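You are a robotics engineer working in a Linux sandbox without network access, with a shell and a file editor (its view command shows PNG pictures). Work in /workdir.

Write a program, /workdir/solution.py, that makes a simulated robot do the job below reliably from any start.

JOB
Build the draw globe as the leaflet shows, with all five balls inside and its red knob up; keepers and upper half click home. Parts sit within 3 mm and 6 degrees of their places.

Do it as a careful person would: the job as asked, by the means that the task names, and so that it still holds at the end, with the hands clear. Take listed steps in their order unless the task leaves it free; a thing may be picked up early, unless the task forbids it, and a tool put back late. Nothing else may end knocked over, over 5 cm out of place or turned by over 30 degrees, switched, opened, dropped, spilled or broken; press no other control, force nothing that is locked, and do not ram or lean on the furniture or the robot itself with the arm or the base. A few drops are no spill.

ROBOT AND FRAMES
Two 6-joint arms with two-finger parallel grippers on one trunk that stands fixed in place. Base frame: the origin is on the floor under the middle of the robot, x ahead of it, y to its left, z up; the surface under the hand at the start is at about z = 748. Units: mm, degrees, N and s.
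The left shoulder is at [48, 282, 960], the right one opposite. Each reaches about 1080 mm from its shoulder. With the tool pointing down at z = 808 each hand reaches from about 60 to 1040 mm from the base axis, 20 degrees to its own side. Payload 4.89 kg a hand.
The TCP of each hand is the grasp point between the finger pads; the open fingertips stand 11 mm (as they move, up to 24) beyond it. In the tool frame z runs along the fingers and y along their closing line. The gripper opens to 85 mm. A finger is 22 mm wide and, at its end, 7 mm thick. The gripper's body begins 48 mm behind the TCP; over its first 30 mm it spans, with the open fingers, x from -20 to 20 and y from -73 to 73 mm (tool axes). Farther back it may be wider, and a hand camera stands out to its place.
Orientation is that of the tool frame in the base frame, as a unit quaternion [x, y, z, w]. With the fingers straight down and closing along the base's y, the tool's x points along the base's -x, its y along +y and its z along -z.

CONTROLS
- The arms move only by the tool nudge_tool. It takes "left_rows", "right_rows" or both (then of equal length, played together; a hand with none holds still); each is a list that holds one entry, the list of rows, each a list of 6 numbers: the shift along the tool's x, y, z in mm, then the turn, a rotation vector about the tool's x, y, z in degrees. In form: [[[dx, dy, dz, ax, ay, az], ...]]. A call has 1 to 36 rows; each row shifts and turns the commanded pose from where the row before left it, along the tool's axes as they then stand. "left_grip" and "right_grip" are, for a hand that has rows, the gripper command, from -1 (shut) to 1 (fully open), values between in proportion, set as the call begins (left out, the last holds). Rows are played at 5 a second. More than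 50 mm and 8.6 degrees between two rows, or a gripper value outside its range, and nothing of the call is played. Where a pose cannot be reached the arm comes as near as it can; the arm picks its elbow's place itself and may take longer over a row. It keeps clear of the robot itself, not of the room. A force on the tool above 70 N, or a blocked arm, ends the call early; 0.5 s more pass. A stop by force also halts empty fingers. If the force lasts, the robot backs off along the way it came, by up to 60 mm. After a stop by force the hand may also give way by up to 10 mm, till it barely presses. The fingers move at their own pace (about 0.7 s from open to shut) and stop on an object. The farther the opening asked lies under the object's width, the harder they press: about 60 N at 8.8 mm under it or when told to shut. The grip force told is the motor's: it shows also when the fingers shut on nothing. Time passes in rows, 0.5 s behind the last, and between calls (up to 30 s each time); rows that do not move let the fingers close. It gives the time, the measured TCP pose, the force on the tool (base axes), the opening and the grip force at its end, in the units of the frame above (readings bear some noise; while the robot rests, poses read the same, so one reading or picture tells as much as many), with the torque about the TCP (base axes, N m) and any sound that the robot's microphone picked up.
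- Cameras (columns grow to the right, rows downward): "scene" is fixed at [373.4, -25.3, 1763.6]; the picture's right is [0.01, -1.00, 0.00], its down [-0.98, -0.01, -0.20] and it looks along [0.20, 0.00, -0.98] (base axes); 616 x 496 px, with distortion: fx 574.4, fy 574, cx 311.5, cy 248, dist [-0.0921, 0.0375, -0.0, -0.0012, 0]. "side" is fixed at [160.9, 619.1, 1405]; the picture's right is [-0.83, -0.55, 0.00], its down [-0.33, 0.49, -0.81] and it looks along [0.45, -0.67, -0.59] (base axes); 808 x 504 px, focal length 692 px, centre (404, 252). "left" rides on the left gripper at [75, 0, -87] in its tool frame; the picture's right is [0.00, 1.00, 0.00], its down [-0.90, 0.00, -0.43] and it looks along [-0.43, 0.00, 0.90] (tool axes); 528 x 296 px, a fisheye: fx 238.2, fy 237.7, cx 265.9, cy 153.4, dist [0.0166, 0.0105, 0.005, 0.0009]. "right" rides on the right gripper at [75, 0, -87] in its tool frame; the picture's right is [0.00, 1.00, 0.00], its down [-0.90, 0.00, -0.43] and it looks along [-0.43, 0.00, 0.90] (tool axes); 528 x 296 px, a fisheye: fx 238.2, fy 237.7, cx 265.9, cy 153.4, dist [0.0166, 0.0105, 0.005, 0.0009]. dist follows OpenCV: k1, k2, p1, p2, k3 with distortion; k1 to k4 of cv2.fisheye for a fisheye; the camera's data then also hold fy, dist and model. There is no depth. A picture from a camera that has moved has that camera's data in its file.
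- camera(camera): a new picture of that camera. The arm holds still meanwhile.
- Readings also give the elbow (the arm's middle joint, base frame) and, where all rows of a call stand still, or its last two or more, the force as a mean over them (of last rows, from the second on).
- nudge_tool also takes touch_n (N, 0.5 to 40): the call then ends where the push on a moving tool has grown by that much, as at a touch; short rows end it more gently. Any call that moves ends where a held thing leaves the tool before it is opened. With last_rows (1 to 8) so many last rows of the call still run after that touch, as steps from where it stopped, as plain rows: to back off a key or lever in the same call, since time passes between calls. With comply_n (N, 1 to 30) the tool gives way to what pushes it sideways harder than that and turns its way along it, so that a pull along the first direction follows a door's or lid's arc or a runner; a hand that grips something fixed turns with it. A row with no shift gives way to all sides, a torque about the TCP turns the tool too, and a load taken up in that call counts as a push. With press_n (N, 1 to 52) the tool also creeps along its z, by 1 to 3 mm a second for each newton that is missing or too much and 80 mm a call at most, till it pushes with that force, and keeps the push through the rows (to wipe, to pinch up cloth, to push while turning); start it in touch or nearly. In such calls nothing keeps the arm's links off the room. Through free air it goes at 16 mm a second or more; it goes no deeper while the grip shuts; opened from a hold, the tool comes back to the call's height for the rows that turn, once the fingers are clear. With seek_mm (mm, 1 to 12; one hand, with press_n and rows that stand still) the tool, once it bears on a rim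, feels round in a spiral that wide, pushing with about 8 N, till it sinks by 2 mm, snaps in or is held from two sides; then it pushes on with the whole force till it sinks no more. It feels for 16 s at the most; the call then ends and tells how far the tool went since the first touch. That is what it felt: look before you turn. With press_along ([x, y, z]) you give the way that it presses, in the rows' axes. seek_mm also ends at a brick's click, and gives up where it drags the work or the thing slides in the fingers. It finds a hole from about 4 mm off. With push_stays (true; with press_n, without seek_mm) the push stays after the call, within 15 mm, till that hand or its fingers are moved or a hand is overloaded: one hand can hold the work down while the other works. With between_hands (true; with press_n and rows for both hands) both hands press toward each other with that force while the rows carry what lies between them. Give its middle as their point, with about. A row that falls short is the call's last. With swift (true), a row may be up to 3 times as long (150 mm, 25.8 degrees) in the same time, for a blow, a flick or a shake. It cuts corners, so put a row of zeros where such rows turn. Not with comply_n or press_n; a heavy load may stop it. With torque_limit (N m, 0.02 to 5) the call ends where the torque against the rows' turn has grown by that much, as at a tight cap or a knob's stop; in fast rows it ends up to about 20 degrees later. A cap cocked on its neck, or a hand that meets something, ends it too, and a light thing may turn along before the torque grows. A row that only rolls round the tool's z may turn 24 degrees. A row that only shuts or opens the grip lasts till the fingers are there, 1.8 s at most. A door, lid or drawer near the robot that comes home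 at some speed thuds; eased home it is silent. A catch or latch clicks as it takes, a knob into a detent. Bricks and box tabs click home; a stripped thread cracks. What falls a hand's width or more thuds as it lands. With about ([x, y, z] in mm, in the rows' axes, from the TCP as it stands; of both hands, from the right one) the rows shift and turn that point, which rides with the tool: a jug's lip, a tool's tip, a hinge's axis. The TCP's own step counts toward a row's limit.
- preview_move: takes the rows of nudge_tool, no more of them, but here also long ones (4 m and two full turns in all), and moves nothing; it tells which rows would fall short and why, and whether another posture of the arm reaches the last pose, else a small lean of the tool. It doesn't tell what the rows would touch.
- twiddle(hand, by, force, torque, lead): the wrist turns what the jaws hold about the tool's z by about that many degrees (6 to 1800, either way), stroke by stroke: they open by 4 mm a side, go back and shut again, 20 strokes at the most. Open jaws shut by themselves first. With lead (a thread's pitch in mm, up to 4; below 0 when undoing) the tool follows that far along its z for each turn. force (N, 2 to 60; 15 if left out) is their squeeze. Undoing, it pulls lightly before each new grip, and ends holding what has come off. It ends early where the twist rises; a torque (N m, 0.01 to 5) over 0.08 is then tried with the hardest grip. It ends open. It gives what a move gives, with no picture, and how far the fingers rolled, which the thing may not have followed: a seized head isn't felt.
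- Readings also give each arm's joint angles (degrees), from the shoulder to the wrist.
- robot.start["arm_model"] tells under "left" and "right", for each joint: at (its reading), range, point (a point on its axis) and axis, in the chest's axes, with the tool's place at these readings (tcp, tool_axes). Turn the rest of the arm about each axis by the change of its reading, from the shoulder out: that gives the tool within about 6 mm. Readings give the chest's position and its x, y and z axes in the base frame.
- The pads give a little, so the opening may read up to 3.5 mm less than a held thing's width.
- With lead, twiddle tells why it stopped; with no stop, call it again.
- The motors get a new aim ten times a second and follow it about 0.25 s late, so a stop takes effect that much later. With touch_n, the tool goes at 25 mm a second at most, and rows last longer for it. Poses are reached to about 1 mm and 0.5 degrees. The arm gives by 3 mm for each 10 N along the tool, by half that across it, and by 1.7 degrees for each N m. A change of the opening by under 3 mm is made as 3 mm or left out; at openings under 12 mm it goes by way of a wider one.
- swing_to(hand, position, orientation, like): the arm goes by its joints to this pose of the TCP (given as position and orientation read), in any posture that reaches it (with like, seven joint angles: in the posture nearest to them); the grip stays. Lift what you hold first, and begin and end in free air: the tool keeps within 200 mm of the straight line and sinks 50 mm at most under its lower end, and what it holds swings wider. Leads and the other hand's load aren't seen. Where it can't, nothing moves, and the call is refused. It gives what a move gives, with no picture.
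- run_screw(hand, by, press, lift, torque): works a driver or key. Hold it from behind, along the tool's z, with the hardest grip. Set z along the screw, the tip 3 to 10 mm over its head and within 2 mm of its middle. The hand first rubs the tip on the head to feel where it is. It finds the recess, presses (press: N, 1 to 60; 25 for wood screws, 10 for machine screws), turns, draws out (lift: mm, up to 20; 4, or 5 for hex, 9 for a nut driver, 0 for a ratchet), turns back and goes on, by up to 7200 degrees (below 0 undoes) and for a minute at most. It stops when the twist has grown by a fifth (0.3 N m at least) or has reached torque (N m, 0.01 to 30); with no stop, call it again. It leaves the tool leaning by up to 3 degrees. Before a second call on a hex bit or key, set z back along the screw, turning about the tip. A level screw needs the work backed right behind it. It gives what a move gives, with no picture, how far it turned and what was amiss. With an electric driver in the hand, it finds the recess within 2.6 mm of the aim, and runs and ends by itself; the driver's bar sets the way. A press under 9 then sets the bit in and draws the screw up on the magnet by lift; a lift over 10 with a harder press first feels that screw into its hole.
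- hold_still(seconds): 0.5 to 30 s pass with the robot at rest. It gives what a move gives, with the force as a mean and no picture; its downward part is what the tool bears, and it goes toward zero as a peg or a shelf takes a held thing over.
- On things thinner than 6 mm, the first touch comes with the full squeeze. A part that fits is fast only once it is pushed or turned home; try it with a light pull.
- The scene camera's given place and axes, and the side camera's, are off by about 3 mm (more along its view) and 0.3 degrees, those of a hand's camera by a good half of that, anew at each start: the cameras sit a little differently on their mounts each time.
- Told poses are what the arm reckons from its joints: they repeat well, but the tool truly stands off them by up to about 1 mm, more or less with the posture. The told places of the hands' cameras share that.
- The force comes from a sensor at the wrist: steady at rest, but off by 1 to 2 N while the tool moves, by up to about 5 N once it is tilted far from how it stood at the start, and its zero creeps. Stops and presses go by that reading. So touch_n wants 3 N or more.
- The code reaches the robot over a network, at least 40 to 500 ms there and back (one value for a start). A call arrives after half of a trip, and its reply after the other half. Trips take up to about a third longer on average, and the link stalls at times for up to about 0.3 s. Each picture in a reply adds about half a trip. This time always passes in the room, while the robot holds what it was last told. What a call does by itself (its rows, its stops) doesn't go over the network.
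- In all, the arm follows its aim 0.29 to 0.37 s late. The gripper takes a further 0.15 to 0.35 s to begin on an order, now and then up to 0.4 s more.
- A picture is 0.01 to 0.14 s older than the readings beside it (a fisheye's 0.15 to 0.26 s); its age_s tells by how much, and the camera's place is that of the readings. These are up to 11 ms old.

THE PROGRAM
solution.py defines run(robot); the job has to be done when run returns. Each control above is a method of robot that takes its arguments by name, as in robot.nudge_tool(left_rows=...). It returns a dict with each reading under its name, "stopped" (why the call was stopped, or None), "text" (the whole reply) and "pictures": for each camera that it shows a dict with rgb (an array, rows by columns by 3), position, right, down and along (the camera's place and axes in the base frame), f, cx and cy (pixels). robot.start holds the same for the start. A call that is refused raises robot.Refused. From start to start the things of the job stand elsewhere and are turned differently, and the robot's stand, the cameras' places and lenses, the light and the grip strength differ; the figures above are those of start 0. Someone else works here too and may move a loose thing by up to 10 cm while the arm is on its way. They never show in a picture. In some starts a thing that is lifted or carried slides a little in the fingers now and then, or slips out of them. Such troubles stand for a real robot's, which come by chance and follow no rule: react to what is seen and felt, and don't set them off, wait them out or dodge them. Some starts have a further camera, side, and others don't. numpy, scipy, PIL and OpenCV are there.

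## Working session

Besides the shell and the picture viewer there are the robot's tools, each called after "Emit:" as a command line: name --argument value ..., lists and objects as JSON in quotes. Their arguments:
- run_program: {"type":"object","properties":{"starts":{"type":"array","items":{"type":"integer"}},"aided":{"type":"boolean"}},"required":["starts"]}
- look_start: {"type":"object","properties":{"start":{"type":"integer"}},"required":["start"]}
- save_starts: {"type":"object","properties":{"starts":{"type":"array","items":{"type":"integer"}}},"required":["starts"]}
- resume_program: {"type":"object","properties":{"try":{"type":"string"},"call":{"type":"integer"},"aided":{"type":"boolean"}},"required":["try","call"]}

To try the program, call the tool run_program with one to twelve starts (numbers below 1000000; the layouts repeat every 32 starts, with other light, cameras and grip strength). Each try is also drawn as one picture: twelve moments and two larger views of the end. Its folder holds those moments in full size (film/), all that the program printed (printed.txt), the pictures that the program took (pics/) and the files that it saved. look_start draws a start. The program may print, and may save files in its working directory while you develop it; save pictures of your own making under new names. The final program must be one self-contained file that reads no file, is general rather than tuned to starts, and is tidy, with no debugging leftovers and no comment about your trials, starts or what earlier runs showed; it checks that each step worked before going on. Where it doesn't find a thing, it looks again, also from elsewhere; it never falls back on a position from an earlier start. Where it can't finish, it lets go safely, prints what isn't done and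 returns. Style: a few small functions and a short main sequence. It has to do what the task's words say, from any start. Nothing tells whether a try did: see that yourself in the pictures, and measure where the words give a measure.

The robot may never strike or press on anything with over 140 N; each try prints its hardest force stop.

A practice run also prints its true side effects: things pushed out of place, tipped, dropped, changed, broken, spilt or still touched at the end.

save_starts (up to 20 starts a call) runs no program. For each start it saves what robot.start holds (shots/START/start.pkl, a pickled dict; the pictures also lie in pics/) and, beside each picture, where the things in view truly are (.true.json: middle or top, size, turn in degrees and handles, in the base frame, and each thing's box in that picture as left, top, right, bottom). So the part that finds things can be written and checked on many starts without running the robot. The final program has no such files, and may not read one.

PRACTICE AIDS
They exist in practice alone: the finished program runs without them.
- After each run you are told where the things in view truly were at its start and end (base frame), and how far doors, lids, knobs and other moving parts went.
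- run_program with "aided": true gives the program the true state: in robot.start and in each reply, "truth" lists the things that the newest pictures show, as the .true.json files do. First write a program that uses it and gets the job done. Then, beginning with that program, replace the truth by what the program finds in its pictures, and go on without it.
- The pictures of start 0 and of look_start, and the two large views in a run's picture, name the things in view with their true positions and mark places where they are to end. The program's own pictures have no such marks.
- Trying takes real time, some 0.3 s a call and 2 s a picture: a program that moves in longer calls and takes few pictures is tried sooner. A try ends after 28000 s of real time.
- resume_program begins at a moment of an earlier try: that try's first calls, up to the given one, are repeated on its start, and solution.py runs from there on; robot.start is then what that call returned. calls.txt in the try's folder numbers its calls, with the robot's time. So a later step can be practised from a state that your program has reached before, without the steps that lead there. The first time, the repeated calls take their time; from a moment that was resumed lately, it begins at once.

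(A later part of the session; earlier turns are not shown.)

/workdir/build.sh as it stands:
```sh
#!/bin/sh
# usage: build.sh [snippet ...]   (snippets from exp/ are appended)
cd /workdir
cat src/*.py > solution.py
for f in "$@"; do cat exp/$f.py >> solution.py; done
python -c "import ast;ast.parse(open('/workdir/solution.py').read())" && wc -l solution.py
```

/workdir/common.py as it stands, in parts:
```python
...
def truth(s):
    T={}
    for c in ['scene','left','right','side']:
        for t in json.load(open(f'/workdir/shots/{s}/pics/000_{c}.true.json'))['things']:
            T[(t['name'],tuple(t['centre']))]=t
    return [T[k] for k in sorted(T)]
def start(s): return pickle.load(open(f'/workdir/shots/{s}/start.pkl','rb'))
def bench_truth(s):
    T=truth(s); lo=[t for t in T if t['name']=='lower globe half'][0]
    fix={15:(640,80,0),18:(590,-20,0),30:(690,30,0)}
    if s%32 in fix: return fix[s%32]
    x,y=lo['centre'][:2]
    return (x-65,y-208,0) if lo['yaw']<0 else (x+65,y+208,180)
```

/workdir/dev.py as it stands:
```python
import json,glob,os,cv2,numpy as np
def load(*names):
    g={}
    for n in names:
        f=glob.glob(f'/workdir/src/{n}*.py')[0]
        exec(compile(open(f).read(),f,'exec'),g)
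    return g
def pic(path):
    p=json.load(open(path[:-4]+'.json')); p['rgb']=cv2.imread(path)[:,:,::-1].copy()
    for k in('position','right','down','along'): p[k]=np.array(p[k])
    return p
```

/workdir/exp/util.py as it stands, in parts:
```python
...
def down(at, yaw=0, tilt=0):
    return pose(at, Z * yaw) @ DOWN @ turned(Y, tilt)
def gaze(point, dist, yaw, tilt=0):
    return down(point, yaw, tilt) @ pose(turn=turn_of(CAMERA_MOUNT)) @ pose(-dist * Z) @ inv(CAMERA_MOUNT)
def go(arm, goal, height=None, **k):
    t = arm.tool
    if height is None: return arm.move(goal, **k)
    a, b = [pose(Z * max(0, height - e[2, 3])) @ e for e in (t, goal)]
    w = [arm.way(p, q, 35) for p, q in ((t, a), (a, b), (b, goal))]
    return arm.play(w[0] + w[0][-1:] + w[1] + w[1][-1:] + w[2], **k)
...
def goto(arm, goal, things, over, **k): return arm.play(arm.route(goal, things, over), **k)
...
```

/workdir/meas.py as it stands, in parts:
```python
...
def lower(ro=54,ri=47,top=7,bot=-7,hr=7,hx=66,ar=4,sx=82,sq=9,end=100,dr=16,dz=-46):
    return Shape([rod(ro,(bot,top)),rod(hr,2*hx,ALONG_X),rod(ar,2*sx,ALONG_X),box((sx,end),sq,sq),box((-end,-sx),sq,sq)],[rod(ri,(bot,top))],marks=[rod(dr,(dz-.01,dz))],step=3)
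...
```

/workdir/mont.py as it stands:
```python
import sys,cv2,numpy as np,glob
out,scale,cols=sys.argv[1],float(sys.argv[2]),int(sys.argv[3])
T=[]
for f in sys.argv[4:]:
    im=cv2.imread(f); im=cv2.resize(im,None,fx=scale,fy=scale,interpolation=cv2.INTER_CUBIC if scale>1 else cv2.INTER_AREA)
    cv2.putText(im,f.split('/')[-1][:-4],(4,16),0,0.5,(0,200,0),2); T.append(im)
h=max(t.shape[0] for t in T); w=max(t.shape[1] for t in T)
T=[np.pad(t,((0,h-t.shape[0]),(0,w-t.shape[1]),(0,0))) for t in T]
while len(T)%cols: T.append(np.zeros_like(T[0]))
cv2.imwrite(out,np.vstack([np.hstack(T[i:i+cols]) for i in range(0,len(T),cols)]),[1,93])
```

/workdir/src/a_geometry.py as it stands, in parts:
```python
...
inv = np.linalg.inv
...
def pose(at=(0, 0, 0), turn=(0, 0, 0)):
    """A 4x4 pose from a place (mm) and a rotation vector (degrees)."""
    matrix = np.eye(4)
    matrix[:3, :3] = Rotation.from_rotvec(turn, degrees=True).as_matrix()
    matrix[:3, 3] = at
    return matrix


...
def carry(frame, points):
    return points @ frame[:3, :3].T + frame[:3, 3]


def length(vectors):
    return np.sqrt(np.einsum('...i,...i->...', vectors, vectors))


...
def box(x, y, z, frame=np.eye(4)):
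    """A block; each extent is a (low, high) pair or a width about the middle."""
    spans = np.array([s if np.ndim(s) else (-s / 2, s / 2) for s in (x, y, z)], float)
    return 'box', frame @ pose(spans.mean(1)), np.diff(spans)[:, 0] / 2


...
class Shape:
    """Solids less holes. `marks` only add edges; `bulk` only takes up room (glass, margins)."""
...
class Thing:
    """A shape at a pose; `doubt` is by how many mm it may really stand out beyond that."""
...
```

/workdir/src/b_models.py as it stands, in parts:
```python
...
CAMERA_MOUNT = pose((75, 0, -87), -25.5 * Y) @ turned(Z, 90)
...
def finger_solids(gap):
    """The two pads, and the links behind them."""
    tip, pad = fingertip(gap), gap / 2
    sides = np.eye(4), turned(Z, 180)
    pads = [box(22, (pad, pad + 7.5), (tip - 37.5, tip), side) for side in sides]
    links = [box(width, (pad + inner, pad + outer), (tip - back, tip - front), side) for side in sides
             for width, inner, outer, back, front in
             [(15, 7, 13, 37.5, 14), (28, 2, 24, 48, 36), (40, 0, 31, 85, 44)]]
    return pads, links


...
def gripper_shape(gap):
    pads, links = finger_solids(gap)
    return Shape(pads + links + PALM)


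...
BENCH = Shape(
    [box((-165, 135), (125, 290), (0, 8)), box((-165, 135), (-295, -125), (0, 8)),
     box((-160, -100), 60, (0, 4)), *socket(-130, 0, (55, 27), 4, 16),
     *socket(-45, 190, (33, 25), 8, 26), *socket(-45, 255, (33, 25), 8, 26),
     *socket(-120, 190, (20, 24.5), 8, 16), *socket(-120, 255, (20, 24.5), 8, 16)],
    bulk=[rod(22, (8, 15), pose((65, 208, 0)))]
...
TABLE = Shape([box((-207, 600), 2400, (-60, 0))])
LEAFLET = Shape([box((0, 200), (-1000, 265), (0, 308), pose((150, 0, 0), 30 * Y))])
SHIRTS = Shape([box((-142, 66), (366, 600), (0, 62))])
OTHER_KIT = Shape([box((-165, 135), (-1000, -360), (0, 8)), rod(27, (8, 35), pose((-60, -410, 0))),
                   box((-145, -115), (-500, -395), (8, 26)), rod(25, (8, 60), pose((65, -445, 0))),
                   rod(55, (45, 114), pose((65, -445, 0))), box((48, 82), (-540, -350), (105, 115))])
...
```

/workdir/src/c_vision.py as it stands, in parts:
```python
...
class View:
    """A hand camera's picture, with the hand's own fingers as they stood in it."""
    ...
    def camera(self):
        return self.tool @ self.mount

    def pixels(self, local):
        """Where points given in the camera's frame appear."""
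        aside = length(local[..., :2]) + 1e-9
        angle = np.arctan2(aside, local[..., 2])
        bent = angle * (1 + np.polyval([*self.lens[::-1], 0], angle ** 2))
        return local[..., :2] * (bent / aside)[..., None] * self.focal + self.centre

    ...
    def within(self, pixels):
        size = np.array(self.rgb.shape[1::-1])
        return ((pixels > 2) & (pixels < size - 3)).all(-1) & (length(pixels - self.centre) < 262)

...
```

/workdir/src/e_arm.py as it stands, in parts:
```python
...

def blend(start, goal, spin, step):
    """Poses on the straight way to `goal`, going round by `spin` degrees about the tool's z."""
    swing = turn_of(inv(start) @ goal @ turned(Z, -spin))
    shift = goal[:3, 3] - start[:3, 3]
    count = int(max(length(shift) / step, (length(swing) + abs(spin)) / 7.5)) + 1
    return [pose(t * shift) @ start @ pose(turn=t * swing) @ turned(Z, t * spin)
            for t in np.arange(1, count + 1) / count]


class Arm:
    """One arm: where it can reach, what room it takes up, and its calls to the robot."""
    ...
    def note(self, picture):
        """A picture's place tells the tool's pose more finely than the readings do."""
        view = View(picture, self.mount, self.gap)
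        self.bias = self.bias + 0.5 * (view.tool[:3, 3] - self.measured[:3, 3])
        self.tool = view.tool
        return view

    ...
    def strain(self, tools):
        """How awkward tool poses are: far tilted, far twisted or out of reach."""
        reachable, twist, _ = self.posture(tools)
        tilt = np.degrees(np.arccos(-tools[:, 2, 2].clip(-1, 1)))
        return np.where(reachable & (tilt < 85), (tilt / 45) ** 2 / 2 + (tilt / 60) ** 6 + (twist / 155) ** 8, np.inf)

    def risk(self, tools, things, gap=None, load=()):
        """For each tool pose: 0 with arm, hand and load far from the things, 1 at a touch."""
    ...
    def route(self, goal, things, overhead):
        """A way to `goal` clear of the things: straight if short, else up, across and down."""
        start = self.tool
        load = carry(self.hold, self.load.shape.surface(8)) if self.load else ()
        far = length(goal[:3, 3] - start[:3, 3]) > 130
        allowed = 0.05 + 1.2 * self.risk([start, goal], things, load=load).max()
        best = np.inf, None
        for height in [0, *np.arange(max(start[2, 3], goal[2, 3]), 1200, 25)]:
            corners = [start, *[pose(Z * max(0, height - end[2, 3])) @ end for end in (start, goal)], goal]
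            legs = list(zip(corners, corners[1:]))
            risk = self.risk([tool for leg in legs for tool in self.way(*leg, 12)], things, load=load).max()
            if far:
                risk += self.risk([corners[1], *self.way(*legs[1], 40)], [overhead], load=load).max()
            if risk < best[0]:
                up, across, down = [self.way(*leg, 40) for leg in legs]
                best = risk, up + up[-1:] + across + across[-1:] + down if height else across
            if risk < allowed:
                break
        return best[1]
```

Emit:
resume_program --try "013_start12" --call 246 --aided true

```text
start 12: the program ran to its end; ended at 668 s after 26 calls; force stops 0; side effects: none; picture: runs/014_start12/film.png
truly, at the start (base frame, mm): draw globe base middle [640.0, 30.0, 752.0], turned -90.0 degrees; forked upright middle [529.0, 109.0, 799.0], turned 58.0 degrees; forked upright middle [453.0, -35.0, 799.0], turned 100.0 degrees; lower globe half middle [705.0, 238.0, 779.0], turned -90.0 degrees; number ball middle [532.0, -220.0, 755.0], turned 66.0 degrees; number ball middle [526.0, -11.0, 747.0], turned -168.0 degrees; number ball middle [451.0, -273.0, 747.0], turned 34.0 degrees; number ball middle [505.0, -21.0, 747.0], turned -41.0 degrees; number ball middle [740.0, 12.0, 747.0], turned 52.0 degrees; hand wheel middle [749.0, 99.0, 761.0], turned -179.0 degrees; axle keeper middle [531.0, 355.0, 748.0], turned 59.0 degrees; axle keeper middle [461.0, 97.0, 748.0], turned -142.0 degrees; upper globe half middle [706.0, -158.0, 785.0], turned -165.0 degrees; batter funnel middle [705.0, -415.0, 800.0], turned -90.0 degrees; drip catcher middle [580.0, -380.0, 761.0], turned -90.0 degrees; thumb nut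 middle [510.0, -380.0, 756.0], turned -90.0 degrees
truly, at the end (base frame, mm): draw globe base middle [640.0, 30.0, 752.0], turned -90.0 degrees; forked upright middle [640.0, 103.0, 805.0], turned -90.0 degrees; forked upright middle [640.0, -43.0, 805.0], turned -90.0 degrees; lower globe half middle [640.0, 30.0, 825.0], turned -90.0 degrees; number ball middle [647.0, 42.0, 813.0], turned 165.0 degrees; number ball middle [629.0, 22.0, 813.0], turned -137.0 degrees; number ball middle [640.0, 30.0, 819.0], turned 22.0 degrees; number ball middle [629.0, 38.0, 813.0], turned -79.0 degrees; number ball middle [648.0, 19.0, 813.0], turned 135.0 degrees; hand wheel middle [640.0, -60.0, 850.0], turned 90.0 degrees; axle keeper middle [640.0, 103.0, 867.0], turned 90.0 degrees; axle keeper middle [640.0, -43.0, 867.0], turned 90.0 degrees; upper globe half middle [641.0, 30.0, 888.0], turned -165.0 degrees; draw globe leaflet middle [894.0, 9.0, 873.0], turned -90.0 degrees; bridge bar middle [510.0, -625.0, 754.0], turned -90.0 degrees; thumb nut middle [510.0, -455.0, 756.0], turned -90.0 degrees
hold change (tool axes) [-0.2 -0.2  0.7] [ 0.1  0.2 -0. ] 0.52 0.56
hold change (tool axes) [-0.6  0.   0.2] [ 0.1 -0.4  0. ] 0.54 0.61
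  lower [ -1.1   0.8 108.8] [ 0.2 -0.3  0. ] 0.3761190371393118
[in] t=642.6 pos=[639.5  30.5 934.9] F=[-0.3  0.6  0.4] T=[-0.05, -0.07, -0.04] gap=23.7 gf=50 stop=stopped in row 9 (left hand): the force on the tool changed  {}
  off seat [ 0.4 -0.6  1.8] [-0.3 -0.   0.2]
   truth upper globe half [640.0, 31.0, 889.0] -165.0 0 [851.0, 927.0]
   truth lower globe half [640.0, 31.0, 825.0] -90.0 0 [794.0, 857.0]
[press 10] t=645.7 pos=[639.8  30.1 934.7] F=[-1.   0.7  9.9] T=[0.07, 0.02, -0.03] gap=23.7 gf=50 stop=None {}
  off seat [ 0.9 -0.7  1.6] [-0.1 -0.2  0.2]
[press 15] t=647.8 pos=[640.1  30.5 934.9] F=[-1.3 -0.1 13.8] T=[0.03, -0.01, -0.03] gap=23.7 gf=50 stop=None {}
  off seat [ 1.3 -0.3  1.8] [-0.1 -0.3  0.2]
[press 20] t=649.9 pos=[640.1  30.4 934.8] F=[-1.2  0.9 19.5] T=[0.12, -0.02, -0.02] gap=23.7 gf=50 stop=None {}
  off seat [ 1.5 -0.4  1.7] [-0.1 -0.4  0.2]
[press 30] t=652.0 pos=[640.2  30.  934.6] F=[-1.6  1.7 28.9] T=[0.05, 0.07, -0.02] gap=23.7 gf=50 stop=None {}
  off seat [ 1.9 -0.9  1.5] [-0.2 -0.6  0.2]
[press 40] t=654.2 pos=[642.   29.9 932.3] F=[ 0.   1.2 37.7] T=[0.07, -0.06, 0.08] gap=23.7 gf=50 stop=None {'heard': 'snap'}
  off seat [ 4.4 -1.  -0.8] [-0.2 -1.1  0.4]
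   truth upper globe half [641.0, 30.0, 888.0] -165.0 1 [849.0, 926.0]
   truth lower globe half [640.0, 30.0, 825.0] -90.0 1 [793.0, 858.0]
   truth hand wheel [640.0, -60.0, 850.0] 90.0 1 [828.0, 871.0]
   truth upper globe half [641.0, 30.0, 888.0] -165.0 1 [849.0, 926.0]
   truth lower globe half [640.0, 30.0, 825.0] -90.0 1 [793.0, 858.0]
   truth hand wheel [640.0, -60.0, 850.0] 90.0 1 [828.0, 871.0]
```

View /workdir/runs/014_start12/film.png

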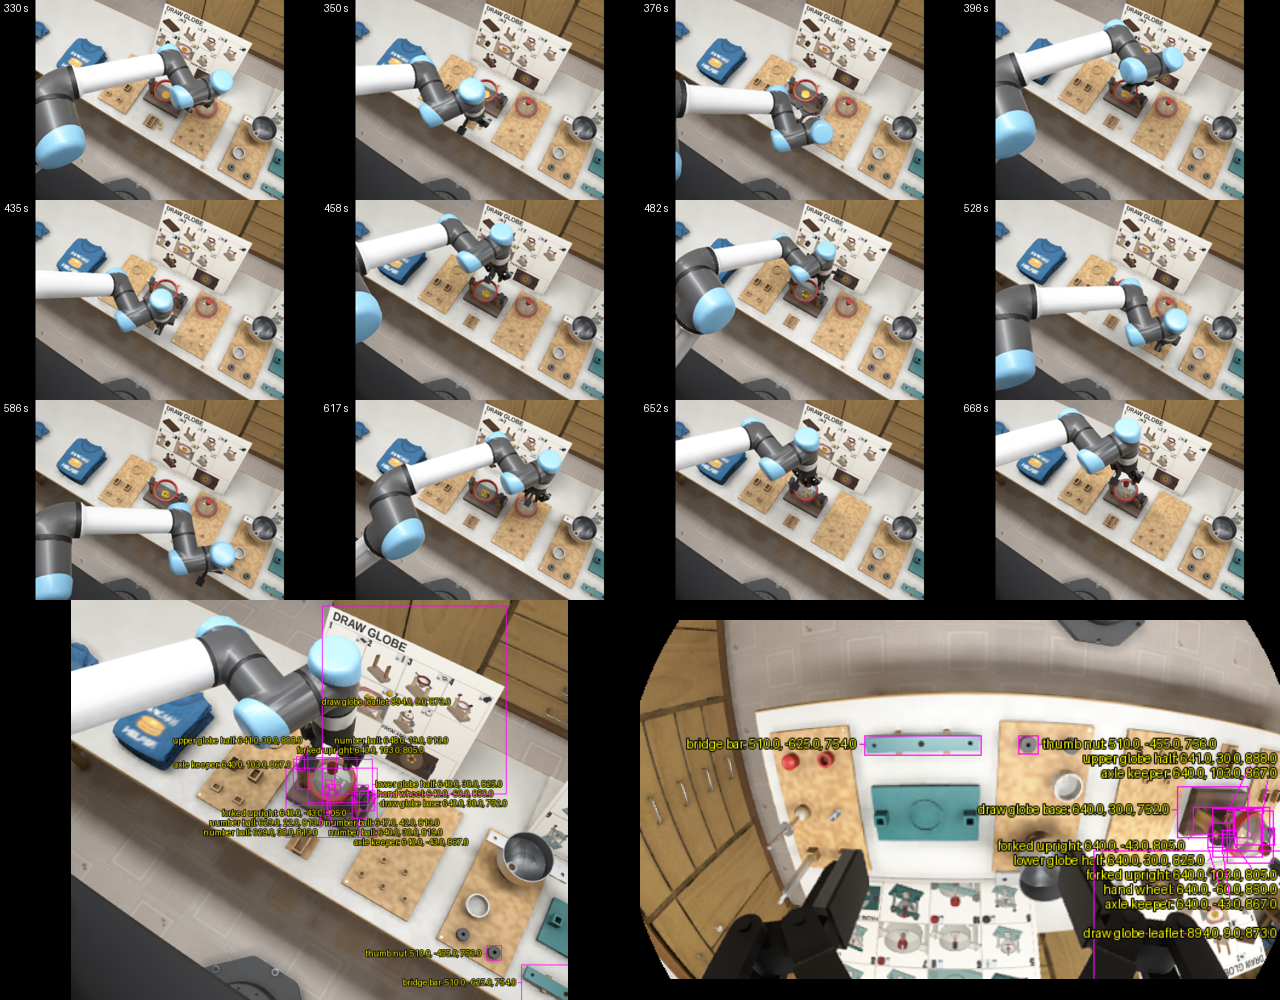

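```bash
cd /workdir
python mont.py v/m.jpg 1.3 2 $(ls runs/014_start12/pics/*left.png | tail -6)
```

```text
(no output)
```

View /workdir/v/m.jpg

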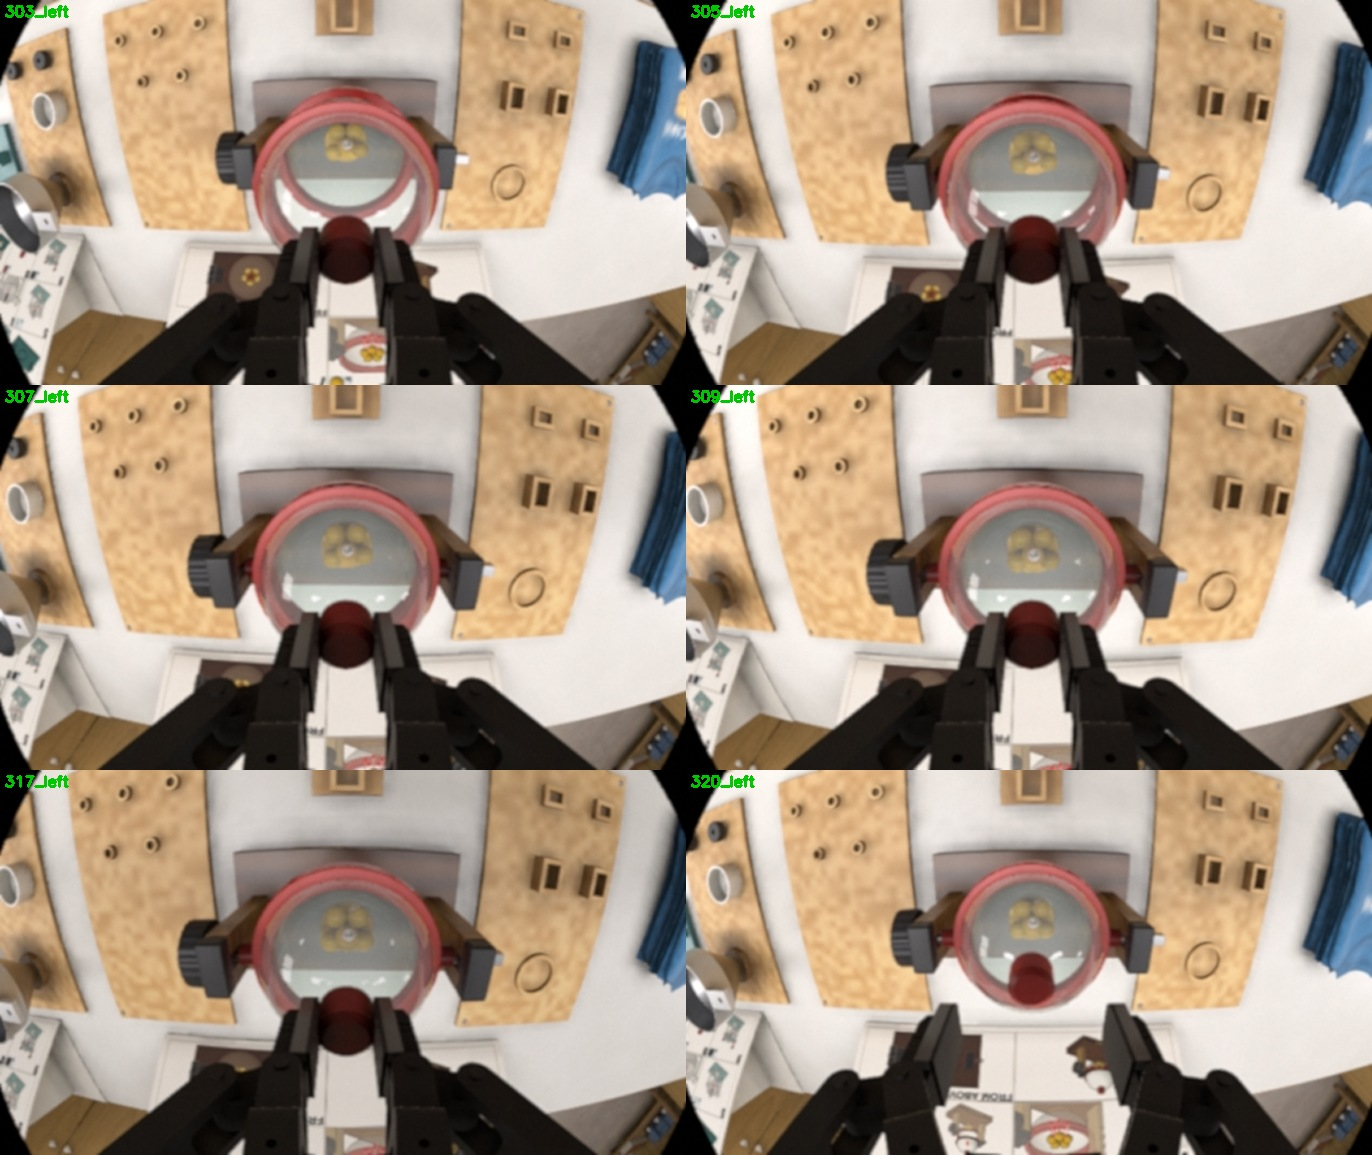

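```bash
cd /workdir; python mont.py v/m.jpg 0.62 4 $(for s in 1 3 7 9 14 16 21 24 26 30; do echo shots/$s/pics/000_left.png shots/$s/pics/000_right.png; done)
```

```text
(no output)
```

View /workdir/v/m.jpg

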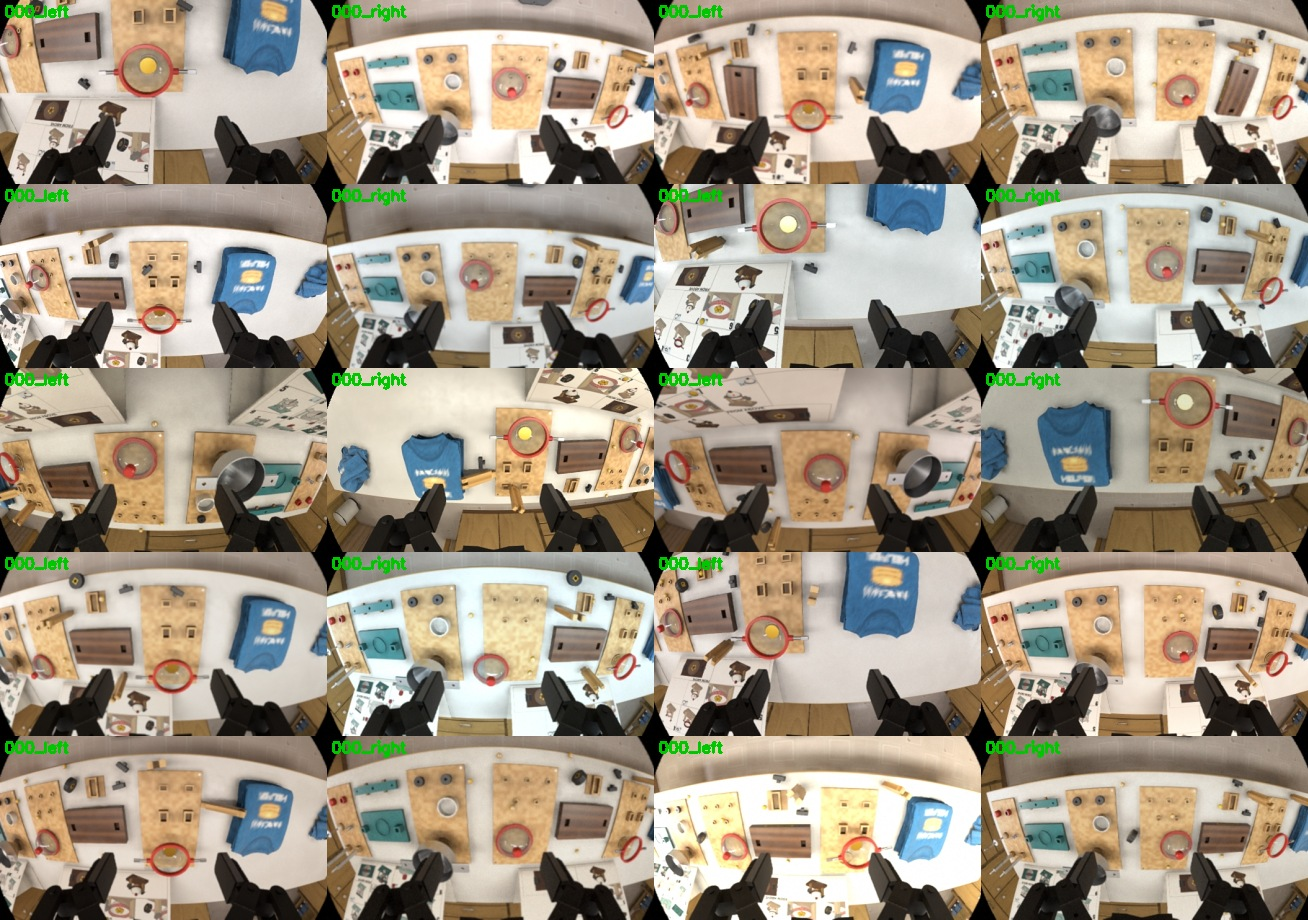

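```bash
cd /workdir; cat > t2.py <<'EOF'
from dev import *; from common import *
g=load('a_','b_','c_','e_','f_'); exec(open('exp/util.py').read(),g); globals().update(g)
import itertools
print(np.array([[*start(s)['left_position'],*start(s)['right_position']] for s in range(32)]).min(0),np.array([[*start(s)['left_position'],*start(s)['right_position']] for s in range(32)]).max(0))
v=View(start(0)['pictures']['left'],CAMERA_MOUNT,85)
mask=np.zeros((296,528),np.uint8)
for kind,fr,h in gripper_shape(85).solids[:8]:
    c=carry(inv(CAMERA_MOUNT)@fr,np.array(list(itertools.product((-1,1),repeat=3)))*h)
    cv2.fillConvexPoly(mask,cv2.convexHull(v.pixels(c).astype(np.int32)),1)
im=start(0)['pictures']['left']['rgb'][:,:,::-1].copy(); im[mask>0,1]=200; cv2.imwrite('v/a.png',cv2.resize(im,None,fx=2,fy=2))
P=np.array([(x,y,z) for x in range(-200,151,25) for y in range(-400,401,25) for z in (5,110)],float)
def cover(tools):
    n=0
    for T in tools:
        cam=T@CAMERA_MOUNT; l=carry(inv(cam),P); px=v.pixels(l); ok=v.within(px); q=px.astype(int).clip(0,[527,295])
        ok&=mask[q[:,1],q[:,0]]==0; ok&=length(l)<470; n=n+ok
    return n
res=[]
for xa,xb,yaw,tilt,d,ys in itertools.product((-150,-110,-70),(20,60,100),(0,25,45,70),(0,-15,-25),(300,),[(-300,-100,100,300),(-270,-90,90,270)]):
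    T=[gaze(np.array([x,y,0.]),d,yaw*(-1)**(i+j),tilt) for i,x in enumerate((xa,xb)) for j,y in enumerate(ys)]
    n=cover(T); res.append((np.mean(1/(n[::2]+.3)**2)+.2*np.mean(1/(n[1::2]+.5)**2),n[::2].min(),n[::2].mean().round(1),n[1::2].min(),n[1::2].mean().round(1),xa,xb,yaw,tilt,ys,T[0][2,3].round()))
for r in sorted(res)[:12]: print(r)
EOF
python t2.py | sed 's/np.float64//g; s/np.int64//g'
```

```text
[ 504.5  150.3  983.6  505.4 -437.3  983.5] [ 707.9  460.1 1093.1  713.5 -116.6 1092.2]
((0.08218652959160992), (2), (4.6), (1), (3.2), -70, 60, 0, 0, (-270, -90, 90, 270), (184.0))
((0.0829758520901119), (2), (4.6), (1), (3.2), -70, 20, 0, 0, (-300, -100, 100, 300), (184.0))
((0.0853776259705918), (2), (4.4), (1), (3.1), -70, 60, 0, 0, (-300, -100, 100, 300), (184.0))
((0.08786633998703185), (2), (4.4), (1), (3.0), -70, 100, 0, 0, (-270, -90, 90, 270), (184.0))
((0.08988632002061801), (1), (4.8), (0), (3.3), -70, 20, 0, 0, (-270, -90, 90, 270), (184.0))
((0.09020847138448325), (2), (4.2), (1), (2.9), -70, 100, 0, 0, (-300, -100, 100, 300), (184.0))
((0.09125982214391072), (2), (4.2), (1), (3.3), -70, 100, 0, -15, (-270, -90, 90, 270), (163.0))
((0.09158446777522136), (1), (4.3), (1), (3.2), -70, 60, 0, -25, (-300, -100, 100, 300), (144.0))
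((0.09336151409711158), (1), (4.2), (1), (3.2), -70, 60, 0, -15, (-300, -100, 100, 300), (163.0))
((0.09361458380397324), (1), (4.5), (1), (3.3), -70, 20, 0, -15, (-300, -100, 100, 300), (163.0))
((0.09397678169207696), (2), (4.5), (0), (3.1), -70, 20, 25, 0, (-270, -90, 90, 270), (184.0))
((0.09407311006407254), (2), (4.1), (1), (3.1), -70, 100, 0, -15, (-300, -100, 100, 300), (163.0))
```

View /workdir/v/a.png

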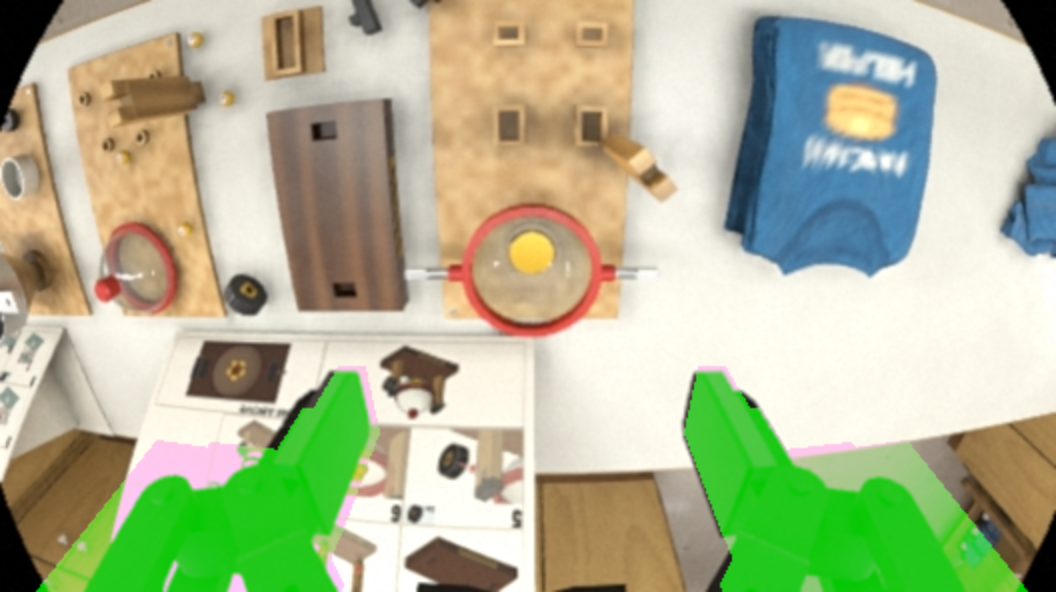

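```bash
cd /workdir; python - <<'EOF'
p='/workdir/src/b_models.py'; s=open(p).read()
s=s.replace("[(15, 7, 13, 37.5, 14), (28, 2, 24, 48, 36), (40, 0, 31, 85, 44)]","[(15, 7, 15, 37.5, 10), (28, 2, 24, 48, 36), (40, 0, 31, 85, 44)]")
open(p,'w').write(s)
p='/workdir/src/e_arm.py'; s=open(p).read()
s=s.replace("""            if risk < allowed:
                break
        return best[1]
""","""            if risk < allowed:
                break
        if best[0] > allowed + 0.5:
            raise Trouble(f'the {self.name} arm has no clear way')
        return best[1]
""")
s=s.replace("def blend(",'''class Trouble(Exception):
    """A step that did not go as planned."""


def blend(''')
open(p,'w').write(s)
EOF
cat > exp/collect.py <<'EOF'

def viewpoint(arm, point, yaw, reach, things):
    tools = np.array([gaze(point, reach + back, yaw + spin, tilt) for spin in range(-90, 91, 15) for tilt in (0, -15, 15) for back in (0, 30, 60)])
    cost = np.array([(spin / 45) ** 2 + abs(tilt) / 30 + back / 60 for spin in range(-90, 91, 15) for tilt in (0, -15, 15) for back in (0, 30, 60)])
    cost = cost + arm.strain(tools) + 30 * arm.risk(tools, things)
    return tools[np.argmin(cost)]

def run(robot):
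    import sys; sys.path.insert(0, '/workdir')
    import os, common
    s = int(os.getcwd().split('start')[-1]); bx, by, byaw = common.bench_truth(s % 32)
    bt = [t for t in common.truth(s % 32) if t['name'] == 'draw globe base'][0]
    B = pose((bx, by, 740), byaw * Z)
    fixed = [Thing(TABLE, B), Thing(BENCH, B), Thing(LEAFLET, B, 5), Thing(SHIRTS, B, 5), Thing(OTHER_KIT, B, 5)]
    over = Thing(Shape([box(2000, 2000, (0, 140))]), B, 3)
    A = Arm(robot, 'left'), Arm(robot, 'right'); log = []
    def shot(a, tag): log.append((tag, a.name, robot.camera(camera=a.name)['pictures'][a.name], a.gap)); a.note(log[-1][2])
    for a in A:
        go(a, down((560, 260 * a.side, 1100)), 1100); shot(a, 'over')
    for a, o in (A[::-1], A):
        goto(o, down((480, 560 * o.side, 1120)), fixed, over)
        k = 1 if byaw == 0 else -1
        for i, (x, y) in enumerate([(-90, 280), (50, 280), (50, 95), (-90, 95)]):
            p = carry(B, np.array([x, y * a.side * k, 0.]))
            goto(a, viewpoint(a, p, 20 * (-1) ** i, 300, fixed + [over]), fixed, over); shot(a, 'survey')
        base = pose((*bt['centre'][:2], 740), bt['yaw'] * Z)
        for side in -1, 1:
            p = carry(base, np.array([0, 55 * side, 12.]))
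            goto(a, viewpoint(a, p, bt['yaw'] - 90 * side, 290, fixed + [over]), fixed, over); shot(a, 'base')
    pickle.dump(log, open('log.pkl', 'wb'))
EOF
./build.sh util collect
```

```text
747 solution.py
```

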